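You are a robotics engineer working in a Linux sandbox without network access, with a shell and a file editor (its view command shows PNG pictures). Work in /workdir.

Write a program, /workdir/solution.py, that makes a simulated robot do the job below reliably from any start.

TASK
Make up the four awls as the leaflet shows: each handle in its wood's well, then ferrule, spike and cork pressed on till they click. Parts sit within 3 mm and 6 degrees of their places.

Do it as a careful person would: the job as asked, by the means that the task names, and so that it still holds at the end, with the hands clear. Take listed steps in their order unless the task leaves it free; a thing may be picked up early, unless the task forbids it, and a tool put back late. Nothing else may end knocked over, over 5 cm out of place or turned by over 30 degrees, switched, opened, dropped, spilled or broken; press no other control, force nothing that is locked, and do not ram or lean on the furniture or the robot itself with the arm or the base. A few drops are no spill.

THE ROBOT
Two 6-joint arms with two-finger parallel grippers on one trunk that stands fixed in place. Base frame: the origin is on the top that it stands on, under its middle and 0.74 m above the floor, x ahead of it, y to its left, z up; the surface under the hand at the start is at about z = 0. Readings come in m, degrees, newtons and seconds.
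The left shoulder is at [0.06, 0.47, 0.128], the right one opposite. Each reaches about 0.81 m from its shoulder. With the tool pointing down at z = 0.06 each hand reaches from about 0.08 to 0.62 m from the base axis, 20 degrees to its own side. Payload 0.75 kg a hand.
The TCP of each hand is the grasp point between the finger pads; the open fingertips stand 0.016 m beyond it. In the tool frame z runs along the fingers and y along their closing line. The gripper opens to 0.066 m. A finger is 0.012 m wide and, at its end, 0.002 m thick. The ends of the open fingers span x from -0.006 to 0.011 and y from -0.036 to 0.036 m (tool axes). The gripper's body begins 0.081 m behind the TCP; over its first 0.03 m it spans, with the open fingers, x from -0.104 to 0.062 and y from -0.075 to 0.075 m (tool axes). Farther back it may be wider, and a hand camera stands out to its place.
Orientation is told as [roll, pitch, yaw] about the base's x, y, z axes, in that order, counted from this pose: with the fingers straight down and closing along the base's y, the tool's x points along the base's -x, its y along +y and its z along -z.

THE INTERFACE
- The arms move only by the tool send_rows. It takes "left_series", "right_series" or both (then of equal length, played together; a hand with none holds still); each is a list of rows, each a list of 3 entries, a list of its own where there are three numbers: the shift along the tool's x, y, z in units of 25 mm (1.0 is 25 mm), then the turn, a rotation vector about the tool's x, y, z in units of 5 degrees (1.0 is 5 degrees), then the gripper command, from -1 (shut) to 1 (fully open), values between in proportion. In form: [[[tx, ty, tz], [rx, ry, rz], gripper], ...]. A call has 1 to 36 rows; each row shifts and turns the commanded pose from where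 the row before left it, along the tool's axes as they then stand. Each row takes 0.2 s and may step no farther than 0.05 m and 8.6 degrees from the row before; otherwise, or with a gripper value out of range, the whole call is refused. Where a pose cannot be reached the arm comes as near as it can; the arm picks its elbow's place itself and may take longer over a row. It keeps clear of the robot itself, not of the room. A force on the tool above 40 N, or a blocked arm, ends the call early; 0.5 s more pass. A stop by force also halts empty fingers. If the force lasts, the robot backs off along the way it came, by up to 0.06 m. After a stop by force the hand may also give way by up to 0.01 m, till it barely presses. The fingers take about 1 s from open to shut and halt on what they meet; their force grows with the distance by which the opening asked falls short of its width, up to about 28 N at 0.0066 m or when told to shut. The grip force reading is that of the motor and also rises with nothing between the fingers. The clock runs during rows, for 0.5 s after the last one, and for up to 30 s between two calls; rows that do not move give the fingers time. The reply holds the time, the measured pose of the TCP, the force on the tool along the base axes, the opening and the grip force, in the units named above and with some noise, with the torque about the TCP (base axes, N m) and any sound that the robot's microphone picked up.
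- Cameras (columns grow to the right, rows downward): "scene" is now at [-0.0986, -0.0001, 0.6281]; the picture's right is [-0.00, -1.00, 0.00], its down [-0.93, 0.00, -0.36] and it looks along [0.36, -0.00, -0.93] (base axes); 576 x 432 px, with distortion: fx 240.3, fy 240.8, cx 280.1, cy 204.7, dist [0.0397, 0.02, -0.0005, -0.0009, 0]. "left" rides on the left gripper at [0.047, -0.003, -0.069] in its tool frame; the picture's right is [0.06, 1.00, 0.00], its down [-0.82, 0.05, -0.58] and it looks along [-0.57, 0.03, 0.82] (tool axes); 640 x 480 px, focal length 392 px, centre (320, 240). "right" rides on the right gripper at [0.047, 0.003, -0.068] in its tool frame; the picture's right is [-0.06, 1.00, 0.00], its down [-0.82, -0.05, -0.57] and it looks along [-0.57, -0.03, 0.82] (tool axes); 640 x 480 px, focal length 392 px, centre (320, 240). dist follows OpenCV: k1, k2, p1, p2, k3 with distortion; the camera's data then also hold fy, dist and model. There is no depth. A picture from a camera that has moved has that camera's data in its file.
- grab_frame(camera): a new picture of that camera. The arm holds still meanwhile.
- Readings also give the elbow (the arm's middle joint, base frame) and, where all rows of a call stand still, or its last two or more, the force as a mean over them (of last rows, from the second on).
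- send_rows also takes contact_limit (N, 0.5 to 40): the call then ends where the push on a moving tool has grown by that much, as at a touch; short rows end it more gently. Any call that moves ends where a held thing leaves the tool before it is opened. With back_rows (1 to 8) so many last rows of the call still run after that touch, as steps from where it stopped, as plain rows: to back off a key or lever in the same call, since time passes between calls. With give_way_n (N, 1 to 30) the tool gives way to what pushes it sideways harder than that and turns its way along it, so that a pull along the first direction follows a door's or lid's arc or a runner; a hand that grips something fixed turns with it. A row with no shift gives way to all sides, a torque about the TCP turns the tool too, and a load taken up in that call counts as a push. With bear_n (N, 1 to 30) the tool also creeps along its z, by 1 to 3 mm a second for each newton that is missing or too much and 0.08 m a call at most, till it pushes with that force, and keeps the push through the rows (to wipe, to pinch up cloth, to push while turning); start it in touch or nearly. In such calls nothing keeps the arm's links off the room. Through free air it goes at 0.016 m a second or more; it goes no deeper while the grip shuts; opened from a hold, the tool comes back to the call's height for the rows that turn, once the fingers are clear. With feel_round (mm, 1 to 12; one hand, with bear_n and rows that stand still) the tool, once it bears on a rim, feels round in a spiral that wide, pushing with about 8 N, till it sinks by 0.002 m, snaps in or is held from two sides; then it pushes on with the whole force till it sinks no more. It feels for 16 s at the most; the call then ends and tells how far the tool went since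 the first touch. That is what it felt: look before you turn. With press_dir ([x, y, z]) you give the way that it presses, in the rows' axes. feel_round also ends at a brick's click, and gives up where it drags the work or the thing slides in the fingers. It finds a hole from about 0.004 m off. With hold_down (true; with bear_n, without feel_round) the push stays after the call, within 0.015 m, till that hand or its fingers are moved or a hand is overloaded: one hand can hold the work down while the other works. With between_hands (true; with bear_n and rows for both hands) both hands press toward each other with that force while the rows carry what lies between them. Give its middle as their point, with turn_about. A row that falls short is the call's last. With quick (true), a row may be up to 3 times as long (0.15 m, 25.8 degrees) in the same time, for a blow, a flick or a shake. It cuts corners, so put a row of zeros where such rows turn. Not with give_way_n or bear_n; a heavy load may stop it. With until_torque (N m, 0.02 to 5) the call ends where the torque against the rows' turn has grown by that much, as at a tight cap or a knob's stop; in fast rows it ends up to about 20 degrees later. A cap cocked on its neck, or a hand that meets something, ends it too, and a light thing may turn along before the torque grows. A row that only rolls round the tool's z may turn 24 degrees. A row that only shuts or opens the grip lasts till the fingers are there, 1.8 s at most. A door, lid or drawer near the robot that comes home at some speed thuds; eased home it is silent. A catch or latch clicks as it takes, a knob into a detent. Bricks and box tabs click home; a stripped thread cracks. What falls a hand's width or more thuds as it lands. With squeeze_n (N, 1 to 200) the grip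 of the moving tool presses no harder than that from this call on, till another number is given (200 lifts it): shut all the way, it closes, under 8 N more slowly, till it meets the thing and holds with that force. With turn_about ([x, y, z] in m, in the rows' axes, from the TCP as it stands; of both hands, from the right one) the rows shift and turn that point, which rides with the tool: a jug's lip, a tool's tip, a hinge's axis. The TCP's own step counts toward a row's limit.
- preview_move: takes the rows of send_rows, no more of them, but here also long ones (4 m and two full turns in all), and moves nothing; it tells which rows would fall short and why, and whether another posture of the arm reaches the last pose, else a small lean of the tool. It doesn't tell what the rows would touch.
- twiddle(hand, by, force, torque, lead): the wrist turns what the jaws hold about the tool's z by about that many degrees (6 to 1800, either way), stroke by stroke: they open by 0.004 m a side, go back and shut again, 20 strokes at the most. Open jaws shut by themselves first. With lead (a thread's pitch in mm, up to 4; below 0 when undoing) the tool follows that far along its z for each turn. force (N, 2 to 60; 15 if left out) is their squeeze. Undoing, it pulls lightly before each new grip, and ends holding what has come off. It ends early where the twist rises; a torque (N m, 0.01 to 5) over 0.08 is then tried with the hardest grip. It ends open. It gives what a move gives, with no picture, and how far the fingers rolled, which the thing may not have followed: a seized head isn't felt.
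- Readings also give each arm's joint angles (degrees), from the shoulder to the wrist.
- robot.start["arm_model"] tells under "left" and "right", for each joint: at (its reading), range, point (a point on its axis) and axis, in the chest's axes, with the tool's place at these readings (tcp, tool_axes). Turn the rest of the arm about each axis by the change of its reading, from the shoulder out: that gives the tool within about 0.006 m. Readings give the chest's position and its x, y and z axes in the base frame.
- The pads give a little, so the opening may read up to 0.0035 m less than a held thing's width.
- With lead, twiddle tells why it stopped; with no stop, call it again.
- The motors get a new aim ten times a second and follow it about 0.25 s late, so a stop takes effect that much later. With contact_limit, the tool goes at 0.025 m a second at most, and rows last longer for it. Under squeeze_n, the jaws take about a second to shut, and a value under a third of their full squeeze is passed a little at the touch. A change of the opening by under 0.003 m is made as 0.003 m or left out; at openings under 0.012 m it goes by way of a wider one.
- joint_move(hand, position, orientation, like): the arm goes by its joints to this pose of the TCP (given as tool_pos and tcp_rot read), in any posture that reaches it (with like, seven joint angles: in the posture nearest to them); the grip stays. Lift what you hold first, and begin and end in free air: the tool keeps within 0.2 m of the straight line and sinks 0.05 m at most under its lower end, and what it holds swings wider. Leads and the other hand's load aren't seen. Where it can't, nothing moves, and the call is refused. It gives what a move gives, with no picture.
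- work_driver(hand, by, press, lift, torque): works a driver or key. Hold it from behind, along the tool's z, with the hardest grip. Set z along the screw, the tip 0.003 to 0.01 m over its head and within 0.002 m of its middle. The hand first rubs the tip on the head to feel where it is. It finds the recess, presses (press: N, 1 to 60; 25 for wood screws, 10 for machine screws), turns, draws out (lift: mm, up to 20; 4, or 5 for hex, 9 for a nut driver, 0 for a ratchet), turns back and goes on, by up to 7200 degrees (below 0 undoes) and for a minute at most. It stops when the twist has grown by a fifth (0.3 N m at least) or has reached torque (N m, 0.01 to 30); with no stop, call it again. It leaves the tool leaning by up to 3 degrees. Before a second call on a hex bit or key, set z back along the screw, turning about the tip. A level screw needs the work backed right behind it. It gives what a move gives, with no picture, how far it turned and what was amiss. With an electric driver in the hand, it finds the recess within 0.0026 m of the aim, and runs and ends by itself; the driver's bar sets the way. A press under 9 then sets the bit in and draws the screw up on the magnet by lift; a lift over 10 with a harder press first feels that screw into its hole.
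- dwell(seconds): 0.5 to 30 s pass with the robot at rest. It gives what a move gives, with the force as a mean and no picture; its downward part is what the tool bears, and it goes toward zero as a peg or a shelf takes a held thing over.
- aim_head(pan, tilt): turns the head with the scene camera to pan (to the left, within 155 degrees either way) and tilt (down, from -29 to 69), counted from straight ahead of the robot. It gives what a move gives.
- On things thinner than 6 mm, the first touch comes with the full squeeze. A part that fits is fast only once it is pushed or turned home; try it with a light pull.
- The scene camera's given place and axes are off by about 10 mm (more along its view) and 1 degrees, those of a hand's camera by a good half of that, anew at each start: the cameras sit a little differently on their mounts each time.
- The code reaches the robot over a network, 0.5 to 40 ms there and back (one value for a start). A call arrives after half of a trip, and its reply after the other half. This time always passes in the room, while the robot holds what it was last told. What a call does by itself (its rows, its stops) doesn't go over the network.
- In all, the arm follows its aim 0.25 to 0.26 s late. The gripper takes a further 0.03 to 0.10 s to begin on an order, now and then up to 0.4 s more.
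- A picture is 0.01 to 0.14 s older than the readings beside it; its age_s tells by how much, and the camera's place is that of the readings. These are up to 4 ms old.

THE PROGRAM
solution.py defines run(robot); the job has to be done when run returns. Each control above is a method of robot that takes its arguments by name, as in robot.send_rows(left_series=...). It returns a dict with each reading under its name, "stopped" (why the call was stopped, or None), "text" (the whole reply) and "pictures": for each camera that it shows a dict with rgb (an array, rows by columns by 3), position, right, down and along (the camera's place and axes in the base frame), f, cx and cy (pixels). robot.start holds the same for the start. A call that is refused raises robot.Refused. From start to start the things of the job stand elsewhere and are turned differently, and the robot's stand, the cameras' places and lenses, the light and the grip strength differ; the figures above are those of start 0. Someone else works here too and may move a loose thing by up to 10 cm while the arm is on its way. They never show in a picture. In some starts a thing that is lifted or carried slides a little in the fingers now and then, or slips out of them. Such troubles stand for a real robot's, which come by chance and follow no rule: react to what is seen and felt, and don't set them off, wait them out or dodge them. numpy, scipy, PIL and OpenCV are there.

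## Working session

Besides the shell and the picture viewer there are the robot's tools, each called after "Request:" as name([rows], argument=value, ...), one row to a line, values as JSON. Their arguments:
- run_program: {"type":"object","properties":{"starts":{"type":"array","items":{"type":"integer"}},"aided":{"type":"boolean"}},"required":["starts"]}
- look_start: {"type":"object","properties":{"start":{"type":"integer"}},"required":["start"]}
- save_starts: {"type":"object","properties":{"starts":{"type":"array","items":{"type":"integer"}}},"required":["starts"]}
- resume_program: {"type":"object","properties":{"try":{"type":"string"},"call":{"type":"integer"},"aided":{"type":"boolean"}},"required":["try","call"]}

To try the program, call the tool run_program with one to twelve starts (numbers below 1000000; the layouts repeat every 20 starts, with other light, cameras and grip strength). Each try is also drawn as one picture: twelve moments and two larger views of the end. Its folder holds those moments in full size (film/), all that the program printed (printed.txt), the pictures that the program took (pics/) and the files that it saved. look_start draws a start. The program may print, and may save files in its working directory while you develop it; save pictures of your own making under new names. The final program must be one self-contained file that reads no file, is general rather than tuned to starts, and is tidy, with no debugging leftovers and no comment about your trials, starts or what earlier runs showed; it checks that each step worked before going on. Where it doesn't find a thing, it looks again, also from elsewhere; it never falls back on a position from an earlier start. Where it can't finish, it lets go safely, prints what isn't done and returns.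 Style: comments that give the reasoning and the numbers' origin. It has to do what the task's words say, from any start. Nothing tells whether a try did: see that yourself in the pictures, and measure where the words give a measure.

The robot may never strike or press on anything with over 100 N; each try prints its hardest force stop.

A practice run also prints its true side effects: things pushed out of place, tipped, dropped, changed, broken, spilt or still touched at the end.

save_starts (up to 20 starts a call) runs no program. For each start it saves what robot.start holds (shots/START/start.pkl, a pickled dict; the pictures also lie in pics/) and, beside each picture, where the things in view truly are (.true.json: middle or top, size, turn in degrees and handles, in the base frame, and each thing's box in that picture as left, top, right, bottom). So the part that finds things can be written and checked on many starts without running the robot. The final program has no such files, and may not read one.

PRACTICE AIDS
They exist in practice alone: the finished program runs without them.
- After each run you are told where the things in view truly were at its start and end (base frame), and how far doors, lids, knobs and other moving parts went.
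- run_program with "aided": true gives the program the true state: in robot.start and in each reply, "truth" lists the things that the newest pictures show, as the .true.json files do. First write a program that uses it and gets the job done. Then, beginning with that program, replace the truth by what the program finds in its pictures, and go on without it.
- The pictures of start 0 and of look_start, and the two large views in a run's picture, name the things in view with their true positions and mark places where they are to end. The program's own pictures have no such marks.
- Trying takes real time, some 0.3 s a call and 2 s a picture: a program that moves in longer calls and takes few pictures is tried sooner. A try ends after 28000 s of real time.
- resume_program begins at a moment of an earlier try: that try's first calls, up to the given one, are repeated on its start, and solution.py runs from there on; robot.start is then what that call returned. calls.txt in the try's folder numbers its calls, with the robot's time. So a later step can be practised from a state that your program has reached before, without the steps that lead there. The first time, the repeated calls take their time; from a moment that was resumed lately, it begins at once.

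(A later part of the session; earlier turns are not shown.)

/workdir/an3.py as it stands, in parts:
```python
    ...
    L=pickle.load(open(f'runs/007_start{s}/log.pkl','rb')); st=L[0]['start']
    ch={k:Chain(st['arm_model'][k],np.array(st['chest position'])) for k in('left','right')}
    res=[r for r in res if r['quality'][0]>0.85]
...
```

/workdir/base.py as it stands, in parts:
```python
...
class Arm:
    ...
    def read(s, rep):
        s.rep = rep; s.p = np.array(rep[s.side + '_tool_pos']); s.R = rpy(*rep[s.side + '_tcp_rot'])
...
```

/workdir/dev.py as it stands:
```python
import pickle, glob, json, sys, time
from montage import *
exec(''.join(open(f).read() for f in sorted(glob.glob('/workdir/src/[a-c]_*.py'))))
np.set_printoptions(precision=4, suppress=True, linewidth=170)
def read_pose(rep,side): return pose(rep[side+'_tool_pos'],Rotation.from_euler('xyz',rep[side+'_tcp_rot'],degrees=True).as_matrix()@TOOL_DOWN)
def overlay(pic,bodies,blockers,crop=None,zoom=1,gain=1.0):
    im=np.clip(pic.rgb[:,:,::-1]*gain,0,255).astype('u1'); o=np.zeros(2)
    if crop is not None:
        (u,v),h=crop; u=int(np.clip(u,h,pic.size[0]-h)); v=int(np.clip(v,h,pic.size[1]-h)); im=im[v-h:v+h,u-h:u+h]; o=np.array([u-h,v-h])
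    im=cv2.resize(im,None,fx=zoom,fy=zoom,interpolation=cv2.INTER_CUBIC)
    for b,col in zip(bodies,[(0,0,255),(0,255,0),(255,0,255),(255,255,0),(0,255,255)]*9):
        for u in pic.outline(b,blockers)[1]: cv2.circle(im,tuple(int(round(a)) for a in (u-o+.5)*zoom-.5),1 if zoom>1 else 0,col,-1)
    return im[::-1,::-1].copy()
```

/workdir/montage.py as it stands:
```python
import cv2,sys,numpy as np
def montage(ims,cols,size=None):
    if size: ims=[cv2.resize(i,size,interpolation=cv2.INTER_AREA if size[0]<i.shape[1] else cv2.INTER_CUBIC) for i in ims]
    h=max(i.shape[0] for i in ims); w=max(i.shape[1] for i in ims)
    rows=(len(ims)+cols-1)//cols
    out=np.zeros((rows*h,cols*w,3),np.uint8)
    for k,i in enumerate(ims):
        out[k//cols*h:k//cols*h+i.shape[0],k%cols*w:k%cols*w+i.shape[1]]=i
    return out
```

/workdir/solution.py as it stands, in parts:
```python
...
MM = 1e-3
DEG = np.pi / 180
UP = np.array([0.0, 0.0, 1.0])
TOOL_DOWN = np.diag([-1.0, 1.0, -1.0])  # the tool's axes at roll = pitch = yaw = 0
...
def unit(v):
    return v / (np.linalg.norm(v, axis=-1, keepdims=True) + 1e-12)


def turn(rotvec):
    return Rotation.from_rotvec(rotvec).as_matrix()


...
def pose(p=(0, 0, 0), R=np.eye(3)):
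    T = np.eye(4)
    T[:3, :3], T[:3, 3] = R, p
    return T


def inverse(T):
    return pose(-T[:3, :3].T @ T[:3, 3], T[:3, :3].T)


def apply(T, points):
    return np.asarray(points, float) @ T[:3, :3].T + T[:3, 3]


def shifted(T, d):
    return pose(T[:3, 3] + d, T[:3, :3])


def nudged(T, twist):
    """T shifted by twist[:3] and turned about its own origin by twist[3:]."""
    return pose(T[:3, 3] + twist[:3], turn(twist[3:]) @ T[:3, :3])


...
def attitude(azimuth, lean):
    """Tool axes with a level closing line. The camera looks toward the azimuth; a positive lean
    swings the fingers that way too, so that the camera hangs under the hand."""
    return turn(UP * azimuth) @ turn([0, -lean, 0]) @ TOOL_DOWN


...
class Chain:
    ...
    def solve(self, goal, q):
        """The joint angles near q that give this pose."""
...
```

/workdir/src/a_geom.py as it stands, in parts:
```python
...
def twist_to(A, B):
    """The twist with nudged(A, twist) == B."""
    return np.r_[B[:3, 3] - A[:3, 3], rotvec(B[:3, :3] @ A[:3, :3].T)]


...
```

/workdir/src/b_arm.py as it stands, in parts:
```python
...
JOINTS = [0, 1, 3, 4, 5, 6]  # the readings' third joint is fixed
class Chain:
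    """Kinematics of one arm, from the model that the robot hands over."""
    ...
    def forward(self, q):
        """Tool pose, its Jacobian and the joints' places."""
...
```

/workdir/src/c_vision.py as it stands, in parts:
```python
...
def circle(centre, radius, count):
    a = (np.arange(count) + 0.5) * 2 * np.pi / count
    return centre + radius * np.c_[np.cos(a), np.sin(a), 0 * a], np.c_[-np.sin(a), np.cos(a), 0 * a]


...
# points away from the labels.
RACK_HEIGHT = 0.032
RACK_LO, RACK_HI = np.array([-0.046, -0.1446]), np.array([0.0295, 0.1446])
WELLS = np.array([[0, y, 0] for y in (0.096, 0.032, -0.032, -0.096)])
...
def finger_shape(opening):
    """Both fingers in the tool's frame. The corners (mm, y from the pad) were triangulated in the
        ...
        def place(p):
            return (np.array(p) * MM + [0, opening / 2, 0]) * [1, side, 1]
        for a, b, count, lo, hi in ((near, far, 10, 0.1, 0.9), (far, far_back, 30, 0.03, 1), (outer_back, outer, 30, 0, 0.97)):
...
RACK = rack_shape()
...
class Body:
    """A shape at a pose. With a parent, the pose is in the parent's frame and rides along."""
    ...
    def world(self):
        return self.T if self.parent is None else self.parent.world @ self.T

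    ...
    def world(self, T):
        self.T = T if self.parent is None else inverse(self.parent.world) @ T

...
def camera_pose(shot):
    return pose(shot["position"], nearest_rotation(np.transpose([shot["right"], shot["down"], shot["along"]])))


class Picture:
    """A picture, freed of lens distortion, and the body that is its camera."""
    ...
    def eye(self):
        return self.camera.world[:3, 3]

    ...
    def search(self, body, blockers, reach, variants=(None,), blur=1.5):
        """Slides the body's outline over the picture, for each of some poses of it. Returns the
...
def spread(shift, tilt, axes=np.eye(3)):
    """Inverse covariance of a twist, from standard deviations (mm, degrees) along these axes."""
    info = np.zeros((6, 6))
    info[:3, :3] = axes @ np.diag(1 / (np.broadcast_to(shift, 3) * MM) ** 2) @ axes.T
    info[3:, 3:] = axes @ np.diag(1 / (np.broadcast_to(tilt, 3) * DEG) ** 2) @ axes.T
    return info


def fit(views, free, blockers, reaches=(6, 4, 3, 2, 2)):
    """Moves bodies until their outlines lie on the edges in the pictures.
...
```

```bash
cd /workdir; python -c "import matplotlib; print(matplotlib.__version__)"; cat > an4.py <<'EOF'
from dev import *
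img=np.full((4*260,6*260,3),255,'u1'); r=0
for s in (0,5):
    L=pickle.load(open(f'runs/008_start{s}/log.pkl','rb')); st=L[0]['start']
    ch=Chain(st['arm_model']['left'],np.array(st['chest position']))
    M=[e for e in L if e.get('tag')]
    for half in (M[:len(M)//2],M[len(M)//2:]):
        R=[e for e in half if e['tag'] in('ramp','dwell')]
        X=np.degrees([e['qa']-e['q0'] for e in R]); Y=np.degrees([e['q']-e['q0'] for e in R])
        for j in range(6):
            m=np.abs(X[:,j]).max(); o=np.array([j*260+130,r*260+130]); k=115/m
            cv2.line(img,tuple(o+[-120,120]),tuple(o+[120,-120]),(200,200,200)); cv2.line(img,tuple(o+[-120,0]),tuple(o+[120,0]),(200,200,200)); cv2.line(img,tuple(o+[0,-120]),tuple(o+[0,120]),(200,200,200))
            P=(o+np.c_[X[:,j],-Y[:,j]]*k).astype(int)
            cv2.polylines(img,[P],False,(0,0,255)); 
            for p in P: cv2.circle(img,tuple(p),2,(0,0,0),-1)
            cv2.putText(img,'%.1f'%m,tuple(o+[-120,-110]),0,0.5,(0,0,0))
        r+=1
        print('q0',np.degrees(half[0]['q0']).round())
        for e in half:
            if e['tag'].startswith(('dith','dwell')): print(e['tag'],np.degrees(e['qa']-e['q']).round(2),(twist_to(ch.forward(e['qa'])[0],ch.forward(e['q'])[0])[:3]*1e3).round(1),e['rep']['left_force'])
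cv2.imwrite('v/hyst.png',img)
EOF
python an4.py
```

```text
q0 [54. 20. 68. -0. 92. -0.]
dwell [ 0.09  0.43  0.06  0.2  -0.09  0.18] [0.8 1.4 3.8] [-3.4, 4.2, -1.2]
dwell [ 0.04  0.35  0.2   0.2  -0.15  0.13] [0.7 0.9 3.9] [-1.7, 2.9, -1.6]
dwell [-0.01  0.26  0.28  0.2  -0.24  0.18] [0.4 0.6 3.6] [-1.0, 1.8, -0.1]
dither1,12 [ 0.03 -0.77 -0.16  0.1   0.23  0.13] [ 1.2 -0.6 -7. ] [3.9, -6.2, 3.0]
dither1,12 [ 0.03  0.47 -0.53  0.1   0.26  0.13] [-0.4  1.5  1. ] [-2.7, 3.4, -1.6]
dither1,20 [ 0.13 -0.35 -0.75  0.21  0.4   0.33] [ 1.   1.6 -6.7] [-1.9, 2.7, -2.4]
dither1,20 [ 0.03  0.08 -0.23  0.1  -0.04  0.14] [-0.1  1.2 -0.6] [-2.4, 3.4, -3.1]
dither2,8 [ 0.18 -0.23 -0.53  0.2   0.46  0.29] [ 1.8  1.2 -4.6] [-1.5, 0.9, -2.1]
dither2,8 [ 0.05 -0.12 -0.22  0.3   0.04  0.16] [ 0.9  1.2 -2.1] [0.4, -0.6, -0.2]
dither2,14 [ 0.06 -0.14 -0.48  0.2   0.42  0.27] [ 1.   0.7 -3.6] [3.0, -3.8, 2.0]
dither2,14 [-0.02 -0.31 -0.37  0.2   0.18  0.18] [ 0.3  0.5 -4.4] [0.6, -0.7, 0.0]
q0 [ 59. -32. 127.  -2.  65.   5.]
dwell [-0.14  1.16 -0.64  0.33  0.29 -0.01] [-1.2  2.7  1.6] [-1.1, 1.9, -0.2]
dwell [-0.11  1.09 -0.51  0.35  0.24 -0.08] [-0.8  2.5  2. ] [-1.7, 0.2, -0.9]
dwell [-0.05  1.07 -0.48  0.33  0.23 -0.03] [-0.6  2.5  2.1] [-0.5, 0.4, 0.3]
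dither1,12 [ 0.09  0.57 -0.6   0.24  0.51 -0.01] [ 0.3  1.7 -0.6] [2.6, -1.8, 1.5]
dither1,12 [ 0.28  0.66 -0.72  0.12  0.46  0.3 ] [ 0.3  2.6 -1.1] [0.5, -0.6, 1.0]
dither1,20 [-0.18  0.63 -0.54  0.32  0.28 -0.02] [-0.8  1.7 -0.2] [0.4, -0.3, 0.0]
dither1,20 [ 0.01  0.51 -0.68  0.21  0.46  0.29] [-0.3  1.8 -1.5] [-0.4, -1.2, 0.2]
dither2,8 [-0.16  0.51 -0.63  0.38  0.39  0.06] [-0.5  1.7 -1.2] [0.5, 0.1, -0.8]
dither2,8 [ 0.4   0.62 -0.78  0.14  0.55  0.49] [ 0.9  2.8 -1.5] [0.6, 0.7, -1.0]
dither2,14 [-0.    0.85 -0.88  0.37  0.4  -0.16] [-0.6  3.2 -1.3] [0.0, 0.5, -0.9]
dither2,14 [-0.    0.91 -0.8   0.28  0.17  0.07] [-1.1  3.5 -0.8] [0.3, 0.6, -2.0]
q0 [54. 20. 68.  0. 92. -0.]
dwell [ 0.07  0.68 -0.36  0.2   0.18  0.25] [0.2 1.9 3.6] [-2.2, 3.2, -2.2]
dwell [ 0.03  0.63 -0.29  0.2   0.17  0.22] [0.1 1.5 3.5] [-1.6, 2.0, -0.3]
dwell [-0.02  0.6  -0.33  0.2   0.23  0.17] [-0.1  1.2  3.1] [-0.7, 1.6, -0.2]
dither1,12 [ 0.05 -0.64 -0.34  0.1   0.38  0.06] [ 1.2 -0.3 -6.9] [0.6, 0.5, -1.5]
dither1,12 [-0.    0.05 -0.1   0.3   0.05 -0.19] [ 0.7  0.8 -0.1] [1.0, -2.0, 1.4]
dither1,20 [ 0.   -0.59 -0.32  0.2   0.01  0.11] [ 0.4  0.7 -6.4] [-2.4, 3.9, -3.7]
dither1,20 [ 0.06  0.14 -0.33  0.3   0.19 -0.13] [ 0.9  1.4 -0.6] [0.2, 1.9, -0.8]
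dither2,8 [-0.   -0.29 -0.33  0.4   0.22  0.01] [ 1.1  0.8 -4. ] [0.2, 0.4, -1.1]
dither2,8 [ 0.17 -0.33 -0.21  0.1   0.24  0.07] [ 1.7  0.6 -3.7] [1.8, -2.9, 1.1]
dither2,14 [ 0.08 -0.19 -0.3   0.3   0.39  0.19] [ 1.7  0.5 -3.1] [3.1, -4.2, 1.6]
dither2,14 [ 0.16 -0.42 -0.03  0.3   0.05  0.07] [ 2.2  0.9 -3.5] [2.2, -2.1, 0.4]
q0 [ 59. -32. 127.  -2.  65.   5.]
dwell [-0.09  1.22 -0.82  0.67  0.58 -0.4 ] [0.  3.2 1.1] [-0.8, 2.6, -2.0]
dwell [-0.06  1.2  -0.71  0.54  0.51 -0.31] [-0.1  2.9  1.6] [-0.8, 1.3, -1.1]
dwell [-0.09  1.16 -0.65  0.56  0.48 -0.34] [-0.1  2.7  1.8] [-0.1, 2.3, -0.1]
dither1,12 [ 0.17  0.59 -0.59  0.05  0.39  0.23] [-0.1  1.9 -0.6] [0.4, -0.5, -0.1]
dither1,12 [ 0.33  0.74 -0.64 -0.15  0.42  0.56] [-0.2  2.2 -0.3] [-0.5, -0.7, 0.1]
dither1,20 [-0.12  0.58 -0.56  0.34  0.35 -0.35] [-0.4  1.7 -0.5] [-0.9, 0.0, -1.7]
dither1,20 [ 0.35  0.63 -0.56  0.1   0.42  0.39] [ 0.8  2.3 -0.2] [1.8, -1.3, 1.8]
dither2,8 [ 0.18  0.68 -0.78  0.35  0.58  0.2 ] [ 0.6  2.6 -1.2] [0.8, -1.3, -0.4]
dither2,8 [ 0.29  0.47 -0.58  0.11  0.4   0.31] [ 0.6  2.1 -1.1] [0.2, 0.1, 1.4]
dither2,14 [ 0.17  0.66 -0.61  0.23  0.33  0.25] [ 0.2  2.5 -0.5] [0.3, -0.3, 0.1]
dither2,14 [-0.07  0.62 -0.63  0.56  0.46 -0.4 ] [ 0.4  2.1 -0.6] [0.4, -1.4, -0.1]Traceback (most recent call last):
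  File "<string>", line 1, in <module>
    import matplotlib; print(matplotlib.__version__)
    ^^^^^^^^^^^^^^^^^
ModuleNotFoundError: No module named 'matplotlib'
```

View /workdir/v/hyst.png

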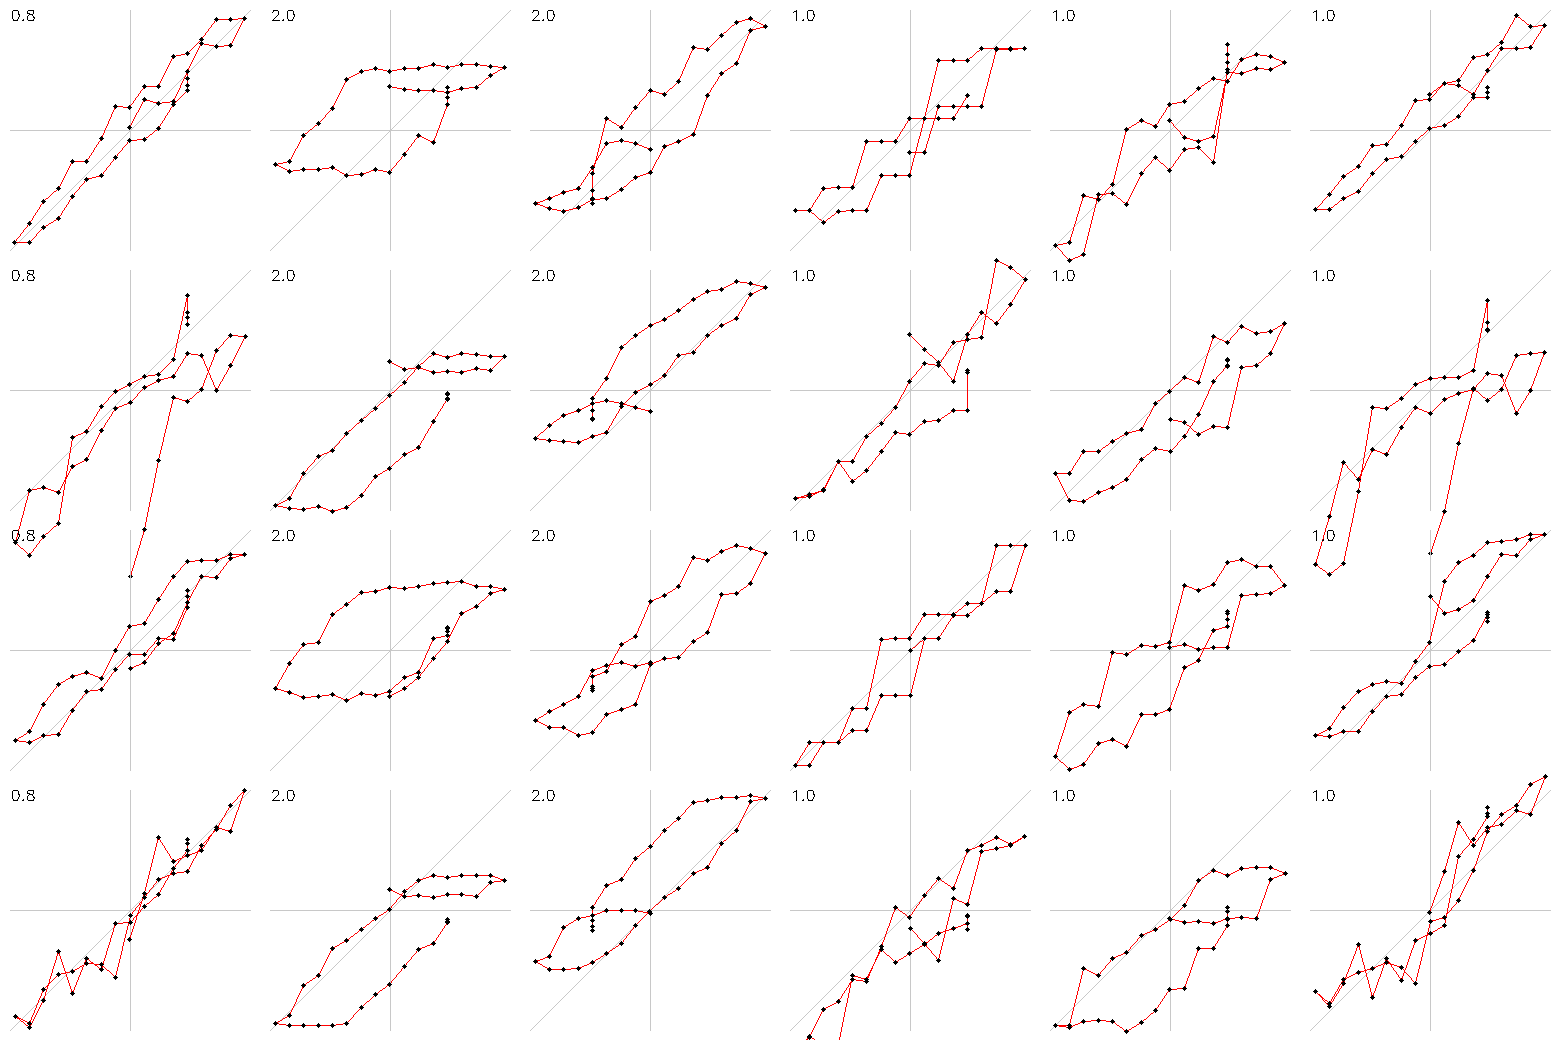

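```bash
cd /workdir; cat > an5.py <<'EOF'
from dev import *
L=pickle.load(open(f'runs/008_start0/log.pkl','rb')); st=L[0]['start']
ch=Chain(st['arm_model']['left'],np.array(st['chest position']))
M=[e for e in L if e.get('tag')]
half=M[len(M)//2:]
f=lambda a:np.array2string(np.asarray(a),precision=2,floatmode='fixed',sign=' ')
for e in half[:30]:
    raw=np.array(e['rep']['left_joint angles'])[JOINTS]
    print(f(np.degrees(e['qa']-e['q0'])),f(raw-np.degrees(e['q0'])),f(raw-np.degrees(e['q'])),f(twist_to(ch.forward(e['qa'])[0],ch.forward(e['q'])[0])*[1e3,1e3,1e3,57,57,57]))
print(st['pictures']['left']['position'],st['pictures']['left']['right'],st['arm_model']['left']['range'])
EOF
python an5.py
```

```text
[ 0.00 -0.00  0.00 -0.00  0.00  0.00] [-1.22  0.54 -0.34  0.38 -0.32 -1.35] [ 0.07  0.05  0.04 -0.10 -0.07  0.07] [ 5.20 -0.00  0.40 -0.08 -0.06 -0.00]
[ 0.10  0.25 -0.25  0.12  0.13  0.13] [-0.82  0.44 -0.34  0.18 -0.32 -0.85] [ 0.15  0.09 -0.04 -0.17 -0.04  0.21] [ 4.38  0.87  0.30 -0.18 -0.32 -0.03]
[ 0.20  0.50 -0.50  0.25  0.25  0.25] [-0.42  0.44 -0.24  0.18 -0.32 -0.35] [ 0.07  0.05 -0.01 -0.06  0.06  0.11] [ 3.17  0.93 -0.50 -0.25 -0.45  0.00]
[ 0.30  0.75 -0.75  0.37  0.37  0.38] [ 0.08  0.34 -0.24 -0.02 -0.32  0.15] [ 0.13  0.05 -0.05 -0.09 -0.00  0.13] [ 1.95  1.70 -0.69 -0.27 -0.65 -0.03]
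[ 0.40  1.00 -1.00  0.50  0.50  0.50] [-0.02  0.34 -0.24  0.48 -0.32 -0.05] [ 0.05  0.03 -0.00 -0.00 -0.00  0.04] [ 1.35  2.07 -0.78 -0.51 -0.56 -0.10]
[ 0.50  1.25 -1.25  0.62  0.62  0.63] [-0.02  0.34 -0.44  0.68  0.18 -0.05] [-0.03  0.05 -0.09  0.00 -0.02 -0.05] [ 0.14  3.84 -0.87 -0.32 -0.38 -0.10]
[ 0.60  1.50 -1.50  0.75  0.75  0.75] [ 0.18  0.34 -0.44  0.68  0.28  0.15] [-0.10 -0.03 -0.00  0.11  0.06 -0.15] [-0.16  4.22 -0.95 -0.34 -0.58 -0.13]
[ 0.70  1.75 -1.75  0.87  0.87  0.87] [ 0.48  0.44 -0.64  0.68  0.28  0.45] [ 0.10  0.11 -0.02 -0.07 -0.04  0.13] [-0.56  4.59 -0.03 -0.55 -0.69 -0.22]
[ 0.80  2.00 -2.00  1.00  1.00  1.00] [ 0.48  0.64 -0.84  0.88  0.48  0.45] [ 0.10  0.06  0.01 -0.08 -0.10  0.12] [-0.65  5.17 -0.30 -0.45 -0.57 -0.22]
[ 0.70  1.75 -1.75  0.88  0.87  0.87] [ 0.28  0.64 -0.94  0.98  0.48  0.15] [ 0.10  0.06 -0.05 -0.08 -0.03  0.15] [-0.26  3.99  0.27 -0.51 -0.42 -0.29]
[ 0.60  1.50 -1.50  0.75  0.75  0.75] [ 0.08  0.64 -0.94  1.08  0.48 -0.05] [ 0.08  0.03 -0.03 -0.05 -0.02  0.15] [ 0.04  3.02  0.55 -0.48 -0.22 -0.26]
[ 0.50  1.25 -1.25  0.62  0.62  0.63] [ 0.28  0.64 -0.94  0.38  0.48  0.25] [ 0.03  0.02 -0.02 -0.07 -0.07  0.12] [ 0.54  2.44  0.83 -0.13 -0.47 -0.23]
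[ 0.40  1.00 -1.00  0.50  0.50  0.50] [ 0.28  0.64 -0.84  0.38  0.38  0.25] [ 0.02  0.08 -0.02 -0.06 -0.03  0.11] [ 0.25  1.27  0.92 -0.19 -0.32 -0.20]
[ 0.30  0.75 -0.75  0.37  0.37  0.38] [ 0.18  0.64 -0.64  0.38  0.38  0.05] [ 0.08  0.01  0.09 -0.03 -0.09  0.04] [ 0.45  0.90  0.31  0.05 -0.08 -0.13]
[ 0.20  0.50 -0.50  0.25  0.25  0.25] [ 0.08  0.44 -0.34  0.18  0.08 -0.05] [ 0.01  0.03 -0.04 -0.03  0.01 -0.03] [ 0.47  0.63 -0.70  0.01 -0.14 -0.13]
[ 0.10  0.25 -0.25  0.12  0.12  0.13] [ 0.08  0.14 -0.04  0.18  0.08 -0.05] [ 0.06  0.02  0.01 -0.05 -0.03  0.03] [-0.42  0.77 -0.70  0.03  0.06 -0.10]
[ 0.00 -0.00  0.00 -0.00 -0.00  0.00] [-0.02 -0.06  0.06  0.08 -0.02 -0.05] [ 0.06  0.04 -0.04  0.01 -0.01  0.15] [-0.10  0.50 -0.20  0.00  0.00 -0.10]
[-0.10 -0.25  0.25 -0.13 -0.12 -0.12] [-0.12 -0.36  0.26 -0.12 -0.22 -0.15] [ 0.01 -0.03  0.01  0.03 -0.10  0.00] [ 0.12  0.24  0.31 -0.03 -0.06  0.00]
[-0.20 -0.50  0.50 -0.25 -0.25 -0.25] [-0.22 -0.56  0.66 -0.22 -0.32 -0.35] [ 0.06 -0.02  0.06  0.07  0.02 -0.02] [ 0.35  0.37 -0.39  0.01 -0.07  0.00]
[-0.30 -0.75  0.75 -0.38 -0.37 -0.37] [-0.42 -0.86  0.66 -0.42 -0.42 -0.45] [ 0.06 -0.10  0.01 -0.01 -0.05  0.11] [ 0.98  0.21  0.63 -0.03 -0.13  0.01]
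[-0.40 -1.00  1.00 -0.50 -0.50 -0.50] [-0.42 -1.06  0.86 -0.72 -0.42 -0.35] [ 0.11 -0.00 -0.08 -0.10  0.03  0.16] [ 0.81  0.55  0.54  0.02 -0.14  0.11]
[-0.50 -1.25  1.25 -0.62 -0.63 -0.63] [-0.62 -1.16  1.06 -0.72 -0.52 -0.65] [ 0.09  0.00 -0.06 -0.10  0.01  0.12] [ 0.94  0.30  0.26  0.08 -0.01  0.08]
[-0.60 -1.50  1.50 -0.75 -0.75 -0.75] [-0.62 -1.46  1.16 -0.92 -0.52 -0.55] [ 0.05 -0.00 -0.08 -0.05  0.01  0.08] [ 0.78  0.14  1.18  0.04 -0.07  0.18]
[-0.70 -1.75  1.75 -0.88 -0.87 -0.87] [-0.62 -1.86  1.56 -0.92 -0.62 -1.05] [ 0.07  0.02 -0.09 -0.01  0.11  0.05] [-0.07  0.29  1.01  0.00 -0.13 -0.21]
[-0.80 -2.00  2.00 -1.00 -1.00 -1.00] [-1.02 -2.06  1.76 -0.92 -0.72 -1.55] [ 0.03 -0.04 -0.02  0.03  0.00 -0.04] [ 0.77  0.64  1.14  0.12 -0.08 -0.20]
[-0.70 -1.75  1.75 -0.88 -0.88 -0.87] [-1.12 -2.06  1.76 -0.92 -0.92 -1.65] [ 0.02 -0.00 -0.09  0.00  0.04 -0.05] [ 1.53  1.59  0.81 -0.06 -0.40 -0.24]
[-0.60 -1.50  1.50 -0.75 -0.75 -0.75] [-0.92 -2.06  1.76 -0.92 -0.92 -1.35] [ 0.10  0.03 -0.12 -0.06  0.05  0.16] [ 1.08  2.44  0.38 -0.12 -0.53 -0.31]
[-0.50 -1.25  1.25 -0.63 -0.63 -0.62] [-0.82 -2.06  1.76 -0.72 -0.92 -0.75] [ 0.10 -0.03  0.02 -0.10 -0.03  0.13] [ 0.54  2.70  0.56 -0.40 -0.35  0.18]
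[-0.40 -1.00  1.00 -0.50 -0.50 -0.50] [-0.42 -2.06  1.66 -0.72 -0.82 -0.25] [-0.09  0.05 -0.04  0.08  0.02 -0.10] [-0.99  2.75  0.84 -0.55 -0.54  0.21]
[-0.30 -0.75  0.75 -0.38 -0.37 -0.37] [-0.22 -2.06  1.56 -0.72 -0.82 -0.15] [ 0.06 -0.02 -0.00 -0.02 -0.04  0.01] [-0.92  3.31  1.03 -0.62 -0.67  0.14]
[0.2924 0.1036 0.2889] [-0.0585  0.9982  0.0115] [[-175.0, 175.0], [-104.0, 70.0], [0.0, 0.0], [2.0, 178.0], [-175.0, 175.0], [-105.0, 126.0], [-175.0, 175.0]]
```

```bash
cd /workdir; python - <<'EOF'
import re
s=open('src/c_vision.py').read()
s=s.replace("RACK_HEIGHT = 0.032","RACK_HEIGHT = 0.034")
s=s.replace("return (np.array(p) * MM + [0, opening / 2, 0]) * [1, side, 1]","return ((np.array(p) + [-1.0, 0, 0.4]) * MM + [0, opening / 2, 0]) * [1, side, 1]")
open('src/c_vision.py','w').write(s)
EOF
cat > exp_arm.py <<'EOF'

import pickle, time
np.set_printoptions(precision=2, suppress=True, linewidth=170, floatmode='fixed')
LOG=[]
SLACK=np.radians([0.2,1.0,0.6,0.3,0.35,0.25])
STIFF=np.array([43,265,227,78,37,10.4])
def read_pose(rep, side):
    return pose(rep[side + "_tool_pos"], Rotation.from_euler("xyz", rep[side + "_tcp_rot"], degrees=True).as_matrix() @ TOOL_DOWN)
def carry(origin, to):
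    """Turns a twist about one point into the same motion about another."""
    A = np.eye(6); A[:3, 3:] = np.cross(np.eye(3), to - origin).T
    return A
class Calib:
    def __init__(self, rack):
        self.x = np.r_[np.zeros(24), rack, RACK_HEIGHT, 0]
        arm = np.r_[np.radians([1.2, 0.5, 0.6, 3, 2.5, 2.5]), [0.5*MM]*3, [0.35*DEG]*3]
        self.P = np.diag(np.r_[arm, arm, 0.02, 0.02, 0.001, 2*DEG]**2)
        self.rack = Body(RACK, np.eye(4)); self.place()
    def place(self): self.rack.T = pose(self.x[24:27], turn(UP*self.x[27]))
    def see(self, arm, pic, blockers, wide=False):
        H0 = arm.hand.T; seen = Body(RACK, self.rack.T)
        if wide:
            ray=unit(seen.T[:3,3]-pic.eye)
            sc,seen.T=pic.search(seen,blockers,60,[nudged(seen.T,np.r_[ray*k*MM,0,0,a*DEG]) for k in (-15,0,15) for a in(-4,0,4)],blur=4)
        q,C=fit([(pic,seen)],[(seen,seen.T,spread(20,5))],blockers,(14,10,7,5,3,2,2) if wide else (8,5,3,2,2))
        if q[0][0]<0.7 or q[0][1]<80: print('rack not seen',q); return
        J=np.zeros((6,28)); J[:3,24:27]=np.eye(3); J[5,27]=1
        _,Jq,_=arm.chain.forward(arm.q+arm.errors[:6]); R=H0[:3,:3]
        J[:,arm.slot]=-carry(H0[:3,3],seen.T[:3,3])@np.c_[Jq,np.kron(np.eye(2),R)]
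        miss=twist_to(self.rack.T,seen.T)
        S=J@self.P@J.T+2*C+np.diag(np.r_[[0.3*MM]*3,[0.08*DEG]*3]**2)
        K=self.P@J.T@np.linalg.inv(S); self.x+=K@miss; self.P-=K@S@K.T; self.place()
        arm.hand.T=arm.true(arm.q)
        print('cal',arm.side,'%.2f'%q[0][0],miss*[1e3,1e3,1e3,57,57,57])
class Arm:
    def __init__(self, robot, side, calib):
        self.robot, self.side, self.calib = robot, side, calib
        self.slot = slice(0,12) if side=='left' else slice(12,24)
        self.chain = Chain(robot.start["arm_model"][side], np.array(robot.start["chest position"]))
        self.hand = Body(None, np.eye(4))
        self.take(robot.start); self.aim = self.read.copy(); self.grip = 1.0; self.qa=self.q
        shot=robot.start['pictures'][side]
        self.cam=Body(None,inverse(self.read)@camera_pose(shot),self.hand); nominal=self.cam.world
        pic=Picture(shot,self.cam); fing=Body(self.hand.shape,self.hand.world); ray=unit(fing.T[:3,3]-pic.eye)
        sc,T=pic.search(fing,[],60,[shifted(fing.world,ray*k*MM) for k in range(-18,19,3)],blur=2.5)
        self.cam.world=self.hand.world@inverse(T)@self.cam.world
        fit([(pic,self.hand)],[(self.cam,nominal,spread(6,0.4))],[],(8,5,3,2,2))
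    @property
    def errors(self): return self.calib.x[self.slot]
    def tool(self): return pose(self.errors[6:9],turn(self.errors[9:]))
    def true(self,q): return self.chain.forward(q+self.errors[:6])[0]@self.tool()
    def joints_for(self,T,seed=None): return self.chain.solve(T@inverse(self.tool()),(self.q if seed is None else seed)+self.errors[:6])-self.errors[:6]
    def take(self, rep):
        self.rep = rep; self.read = read_pose(rep, self.side); self.opening=rep[self.side+'_opening']
        self.q = self.chain.solve(self.read, np.radians(rep[self.side + "_joint angles"])[JOINTS])
        self.hand.T=self.true(self.q); self.hand.shape=finger_shape(self.opening)
    def play(self, qs, step=0.03, tag='', **kw):
        rows = []
        for q in qs:
            tw = twist_to(self.aim, self.chain.forward(q)[0]); n = int(max(np.linalg.norm(tw[:3]) / step, np.linalg.norm(tw[3:]) / (8 * DEG))) + 1
            for k in range(n):
                R = self.aim[:3, :3]
                rows.append([list(R.T @ tw[:3] / n / 0.025), list(R.T @ tw[3:] / n / (5 * DEG)), self.grip])
                self.aim = nudged(self.aim, tw / n)
        self.qa=qs[-1]
        for k in range(0, len(rows), 36):
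            self.take(self.robot.send_rows(**{self.side + "_series": rows[k:k + 36]}, **kw))
            if self.rep["stopped"] or "out of reach" in self.rep["text"]: print('!!', self.rep["stopped"], [l for l in self.rep["text"].split('\n') if 'reach' in l])
        LOG.append(dict(kind='move',tag=tag,side=self.side,q=self.q,qa=self.qa,hand=self.hand.T,rep={k:v for k,v in self.rep.items() if k not in('pictures',)}))
    def go(self,*Ts,**kw):
        qs=[]; q=self.q
        for T in Ts: q=self.joints_for(T,q); qs.append(q)
        self.play(qs,**kw)
    def arrive(self, goal, tol=0.4*MM, tries=4):
        qg=self.joints_for(goal); J=self.chain.forward(qg)[1]; down=np.linalg.solve(J,[0,0,-1,0,0,0]); way=np.sign(down)
        lead=way*np.maximum(np.abs(down)*0.02,2.4*SLACK); bias=way*SLACK; errs=[]
        for _ in range(tries):
            self.play([qg+bias-lead*k for k in (1,1,0.5,0.15,0,0)],tag='arrive')
            e=twist_to(self.hand.T,goal); errs.append(np.linalg.norm(e[:2])*1e3)
            if np.linalg.norm(e[:2])<tol and abs(e[2])<1*MM: break
            bias+=qg-self.q
        print('arrive',np.array(errs),e*[1e3,1e3,1e3,57,57,57])
    def shift(self,d,rows=3,**kw):
        J=self.chain.forward(self.q)[1]; T=self.chain.forward(self.q)[0]
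        self.play([self.qa+self.chain.solve(shifted(T,np.array(d)*(k+1)/rows),self.q)-self.q for k in range(rows)],**kw)
    def push(self,F,rows=3,**kw):
        J=self.chain.forward(self.q)[1]; dq=J[:3].T@F/STIFF
        self.play([self.qa+dq*(k+1)/rows for k in range(rows)],**kw)
    def gripto(self,opening,rows=6,**kw):
        self.grip=float(np.clip(opening/0.033-1,-1,1)); self.play([self.qa]*rows,**kw)
        print('grip',self.opening,self.rep[self.side+'_finger_force'])
    def snap(self, tag):
        r = self.robot.grab_frame(camera=self.side)
        LOG.append(dict(kind='pic',tag=tag,side=self.side,shot=r['pictures'][self.side],q=self.q,hand=self.hand.T,cam=self.cam.T,opening=self.opening,truth=r.get('truth'),others={a.side:(a.hand.T,a.opening) for a in ARMS.values()},rack=self.calib.rack.T))
        return Picture(r['pictures'][self.side],self.cam)
    def say(self,ref):
        t=self.rep['text']; s=[l for l in t.split('\n') if any(w in l.lower() for w in('sound','click','heard','micro','slid','left the'))]
        print('  at',twist_to(ref,self.hand.T)*[1e3,1e3,1e3,57,57,57],'F',self.rep[self.side+'_force'],'op',self.opening,s)
ARMS={}
RACKS={(0.3379, 0.1073, 0.22): (0.318, 0.038), (0.3292, 0.1308, 0.221): (0.358, 0.098), (0.3477, 0.0691, 0.2198): (0.228, -0.018), (0.3197, 0.1532, 0.221): (0.28, 0.076), (0.3508, 0.2285, 0.2431): (0.264, 0.1), (0.3351, 0.114, 0.2202): (0.352, -0.006), (0.317, 0.1581, 0.2209): (0.25, -0.01), (0.3254, 0.1402, 0.2205): (0.242, 0.146), (0.3007, 0.2919, 0.3121): (0.308, 0.086), (0.3257, 0.1401, 0.2213): (0.348, 0.112), (0.3418, 0.2417, 0.2572): (0.32, 0.1), (0.3221, 0.148, 0.221): (0.358, 0.078), (0.3131, 0.1653, 0.2859): (0.324, 0.134), (0.3211, 0.1503, 0.2206): (0.256, -0.008), (0.343, 0.0884, 0.2194): (0.39, 0.008), (0.3509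, 0.0511, 0.2193): (0.322, 0.03), (0.3327, 0.2546, 0.2672): (0.258, 0.08), (0.2905, 0.0006, 0.2197): (0.37, -0.028), (0.3451, 0.2374, 0.2436): (0.388, -0.012), (0.327, 0.1368, 0.2211): (0.258, 0.084)}
def park(a):
    sg=1 if a.side=='left' else -1
    a.go(shifted(a.hand.T,[0,0,max(0,0.22-a.hand.T[2,3])]),pose([0.28,sg*0.36,0.25],attitude(-sg*30*DEG,0)))
def view(tgt,dist,az,lean):
    R=attitude(az*DEG,lean*DEG); return pose(np.array(tgt)-R@np.array([-0.574,0,0.819])*dist-R@np.array([0.047,0,-0.069]),R)
def setup(robot):
    key=min(RACKS,key=lambda k:np.linalg.norm(np.array(k)-robot.start['left_tool_pos'])); rx,ry=RACKS[key]
    cal=Calib([rx,ry])
    for s in('left','right'): ARMS[s]=Arm(robot,s,cal)
    LOG.append(dict(kind='start',start=robot.start))
    park(ARMS['right'])
    for side,sg in(('left',1),('right',-1)):
        a=ARMS[side]
        for k,(az,lean,d,dy) in enumerate(((50,0,0.25,0.04),(10,5,0.24,0.06),(85,15,0.24,0.02),(55,35,0.3,0.0),(30,-12,0.22,0.07))):
            a.go(view([rx-0.01,ry+sg*dy,0.034],d,-sg*az,lean)); cal.see(a,a.snap('cal'),[a.hand],wide=k<3)
        park(a)
    print('rack',cal.x[24:]*[1e3,1e3,1e3,57.3],'\n',np.degrees(cal.x[:6]),np.degrees(cal.x[12:18]))
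    return cal,ARMS['left'],ARMS['right']
EOF
cat > exp3.py <<'EOF'

def bearing(a,p): s=a.chain.points[0]; return np.arctan2(p[1]-s[1],p[0]-s[0])
def tip_pose(p,az,lean,depth=0.011):
    R=attitude(az,lean*DEG); return pose(np.array(p)-R@[0.003,0,depth],R)
def run(robot):
  try:
    cal,L,R=setup(robot)
    well=apply(cal.rack.T,WELLS[1])
    # handle
    p=[0.339,0.286,0.072]; G=tip_pose(p,bearing(L,p),0)
    L.go(shifted(G,[0,0,0.15]),shifted(G,[0,0,0.05])); L.snap('handle0'); L.gripto(0.035,3)
    L.arrive(shifted(G,[0,0,0.02])); L.snap('handle1'); L.shift([0,0,-0.02]); L.say(G); L.gripto(0); L.say(G); L.snap('handle2')
    L.shift([0,0,0.12],5); L.snap('handle3')
    W=tip_pose([*well[:2],0.072+0.034],bearing(L,well),0)
    L.go(shifted(W,[0,0,0.06])); L.arrive(shifted(W,[0,0,0.008])); L.snap('handle4')
    R.go(view([*well[:2],0.07],0.2,100,35)); R.snap('obs handle')
    for k in range(8): L.shift([0,0,-0.006],2); L.say(W)
    R.snap('obs handle in'); L.gripto(0.04); L.shift([0,0,0.04],4); L.snap('handle5'); R.snap('obs handle free')
    print([t for t in LOG[-1]['truth'] if 'boxw' in t['name']])
    L.shift([0,0,0.08],4)
    # ferrule
    p=[0.223,0.214,0.010]; G=tip_pose(p,bearing(L,p),0)
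    L.go(shifted(G,[0,0,0.17]),shifted(G,[0,0,0.05])); L.snap('f0')
    L.arrive(shifted(G,[0,0,0.015])); L.snap('f1'); L.shift([0,0,-0.015]); L.say(G); L.gripto(0); L.say(G); L.snap('f2')
    L.shift([0,0,0.15],5); L.snap('f3')
    top=[t for t in LOG[-2 if 0 else -1]['truth'] if 'boxw' in t['name']]
    W=tip_pose([*well[:2],0.09+0.010],bearing(L,well),0)
    L.go(shifted(W,[0,0,0.06])); L.arrive(shifted(W,[0,0,0.008])); L.snap('f4'); R.snap('obs f')
  finally:
    pickle.dump(LOG,open('log.pkl','wb'))
EOF
cat src/[a-c]_*.py exp_arm.py exp3.py > solution.py; cat shots/0/pics/*left*.true.json | head -c 600
```

```text
{"time_s": 0.0, "things": [{"name": "blackwood handle", "centre": [0.153, 0.104, 0.04], "size": [0.034, 0.034, 0.08], "yaw": 146.0, "tilt": 0, "foot_top_z": [0.0, 0.08]}, {"name": "boxwood handle", "centre": [0.339, 0.286, 0.04], "size": [0.034, 0.034, 0.08], "yaw": 69.0, "tilt": 0, "foot_top_z": [0.0, 0.08], "box": [550, 35, 640, 108]}, {"name": "padauk handle", "centre": [0.1, 0.201, 0.04], "size": [0.034, 0.034, 0.08], "yaw": -155.0, "tilt": 0, "foot_top_z": [0.0, 0.08]}, {"name": "purpleheart handle", "centre": [0.224, 0.299, 0.04], "size": [0.034, 0.034, 0.08], "yaw": 80.0, "tilt": 0, "fo
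```

Request:
run_program(starts=[0], aided=true)

```text
start 0: the program ran to its end; ended at 95 s after 77 calls; force stops 0; side effects: none; picture: runs/009_start0/film.png
truly, at the start (base frame, m): blackwood handle middle [0.153, 0.104, 0.04], turned 146.0 degrees; boxwood handle middle [0.339, 0.286, 0.04], turned 69.0 degrees; padauk handle middle [0.1, 0.201, 0.04], turned -155.0 degrees; purpleheart handle middle [0.224, 0.299, 0.04], turned 80.0 degrees; brass ferrule middle [0.456, 0.331, 0.007], turned -29.0 degrees; steel spike middle [0.394, -0.154, 0.052], turned 87.0 degrees; cork guard middle [0.25, -0.162, 0.008], turned -45.0 degrees; brass ferrule middle [0.187, 0.167, 0.007], turned -120.0 degrees; steel spike middle [0.392, -0.194, 0.052], turned 87.0 degrees; cork guard middle [0.385, -0.344, 0.008], turned 2.0 degrees; brass ferrule middle [0.223, 0.214, 0.007], turned -41.0 degrees; steel spike middle [0.39, -0.234, 0.052], turned 87.0 degrees; cork guard middle [0.088, -0.091, 0.008], turned -7.0 degrees; brass ferrule middle [0.253, -0.239, 0.007], turned 32.0 degrees; steel spike middle [0.389, -0.274, 0.052], turned 87.0 degrees; cork guard middle [0.187, 0.014, 0.008], turned 167.0 degrees
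truly, at the end (base frame, m): blackwood handle middle [0.153, 0.104, 0.04], turned 146.0 degrees; boxwood handle middle [0.318, 0.072, 0.05], turned 34.0 degrees; padauk handle middle [0.1, 0.201, 0.04], turned -155.0 degrees; purpleheart handle middle [0.224, 0.299, 0.04], turned 80.0 degrees; brass ferrule middle [0.456, 0.331, 0.007], turned -29.0 degrees; steel spike middle [0.394, -0.154, 0.052], turned 87.0 degrees; cork guard middle [0.25, -0.162, 0.008], turned -45.0 degrees; brass ferrule middle [0.187, 0.167, 0.007], turned -120.0 degrees; steel spike middle [0.392, -0.194, 0.052], turned 87.0 degrees; cork guard middle [0.385, -0.344, 0.008], turned 2.0 degrees; brass ferrule middle [0.223, 0.214, 0.007], turned -41.0 degrees; steel spike middle [0.39, -0.234, 0.052], turned 87.0 degrees; cork guard middle [0.088, -0.091, 0.008], turned -7.0 degrees; brass ferrule middle [0.253, -0.239, 0.007], turned 32.0 degrees; steel spike middle [0.389, -0.274, 0.052], turned 87.0 degrees; cork guard middle [0.187, 0.014, 0.008], turned 167.0 degrees
cal left 0.97 [-1.00  4.13 -1.74 -0.18  1.43  1.84]
cal left 0.97 [-0.76  0.42 -0.69 -0.07  0.22 -0.05]
cal left 0.98 [-0.45  0.60  0.21 -0.05 -0.08 -0.03]
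cal left 0.99 [-0.39  0.42  0.43 -0.04  0.19  0.12]
cal left 0.96 [-0.43 -0.09 -0.30 -0.06 -0.11 -0.12]
cal right 0.96 [-0.19  0.23 -1.39 -0.34 -1.28  0.30]
cal right 0.97 [-0.57  0.50 -0.51  0.23  0.18  0.09]
cal right 0.97 [0.09 0.20 0.77 0.01 0.08 0.03]
cal right 0.97 [-0.26 -1.34  0.02  0.01  0.17 -0.14]
cal right 0.98 [ 0.25  0.08 -0.29 -0.09 -0.19 -0.04]
rack [318.35  40.74  33.71  -0.16] 
 [ 0.56 -0.12  0.07 -1.56 -0.37 -1.08] [-0.50 -0.13 -0.22  1.00  0.79 -0.04]
grip 0.035 0.0
arrive [2.16 0.95 0.48 1.07] [ 0.74 -0.77  0.72 -0.17  0.32 -0.06]
  at [ 0.38 -0.08 -0.41  0.13 -0.30 -0.03] F [0.6, -0.8, 2.9] op 0.035 []
grip 0.018 28.1
  at [ 0.48 -0.19 -0.71  0.13 -0.30 -0.03] F [-0.5, -0.2, 12.4] op 0.018 []
arrive [0.76 1.26 1.54 1.80] [ 1.58 -0.86 -2.21  0.21  0.19 -0.02]
  at [ 1.92  3.46  2.31  0.17 -0.04  0.59] F [1.3, 1.4, 1.4] op 0.0115 []
  at [ 0.39  1.44 -1.49 -0.22 -0.18  0.26] F [1.0, -0.9, 2.1] op 0.0115 []
  at [-0.02  1.52 -7.69 -0.22 -0.18  0.23] F [0.4, -1.5, 1.9] op 0.0115 []
  at [ -0.43   1.91 -13.59  -0.22  -0.17   0.21] F [1.4, -1.7, 2.5] op 0.0115 []
  at [ -0.55   2.19 -20.68  -0.31  -0.22   0.07] F [1.2, -2.3, 2.0] op 0.0115 []
  at [ -0.48   1.08 -23.09  -0.61  -0.30   0.05] F [0.4, -3.5, 13.3] op 0.0115 []
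  at [  0.60  -0.24 -23.37  -1.02  -0.58   0.04] F [-0.3, 0.4, 17.7] op 0.0115 []
  at [  0.58  -0.44 -23.47  -1.49  -0.78   0.02] F [-1.7, 2.6, 23.5] op 0.0115 []
grip 0.0403 0.1
[{'name': 'boxwood handle', 'centre': [0.318, 0.072, 0.05], 'size': [0.034, 0.034, 0.08], 'yaw': 34.0, 'tilt': 0, 'foot_top_z': [0.01, 0.09]}]
!! stopped in row 4 (left hand): the arm was blocked; the commanded pose is now the measured one []
arrive [117.08  47.45   2.58   2.44] [ 0.72 -2.34 -4.23 -0.06 -0.13 -0.16]
  at [-2.46  7.31 12.42  0.04  0.16  0.32] F [0.2, -1.9, 2.8] op 0.0403 []
grip 0.0 20.0
  at [-2.65  7.72 11.12  0.29  0.33  0.33] F [-0.7, -0.1, 0.9] op 0.0 []
!! None ['left hand out of reach, approached as far as the arm can: row 5 (row 5: the arm would meet the other arm; short by 0.005 m and 0.0 degrees)']
!! None ['left hand out of reach, approached as far as the arm can: row 1 (row 1: the arm would meet the other arm; short by 0.031 m and 1.0 degrees)']
arrive [26.72 25.42  5.19  2.01] [ 1.29 -1.54  4.19 -0.26 -0.02  0.32]
```

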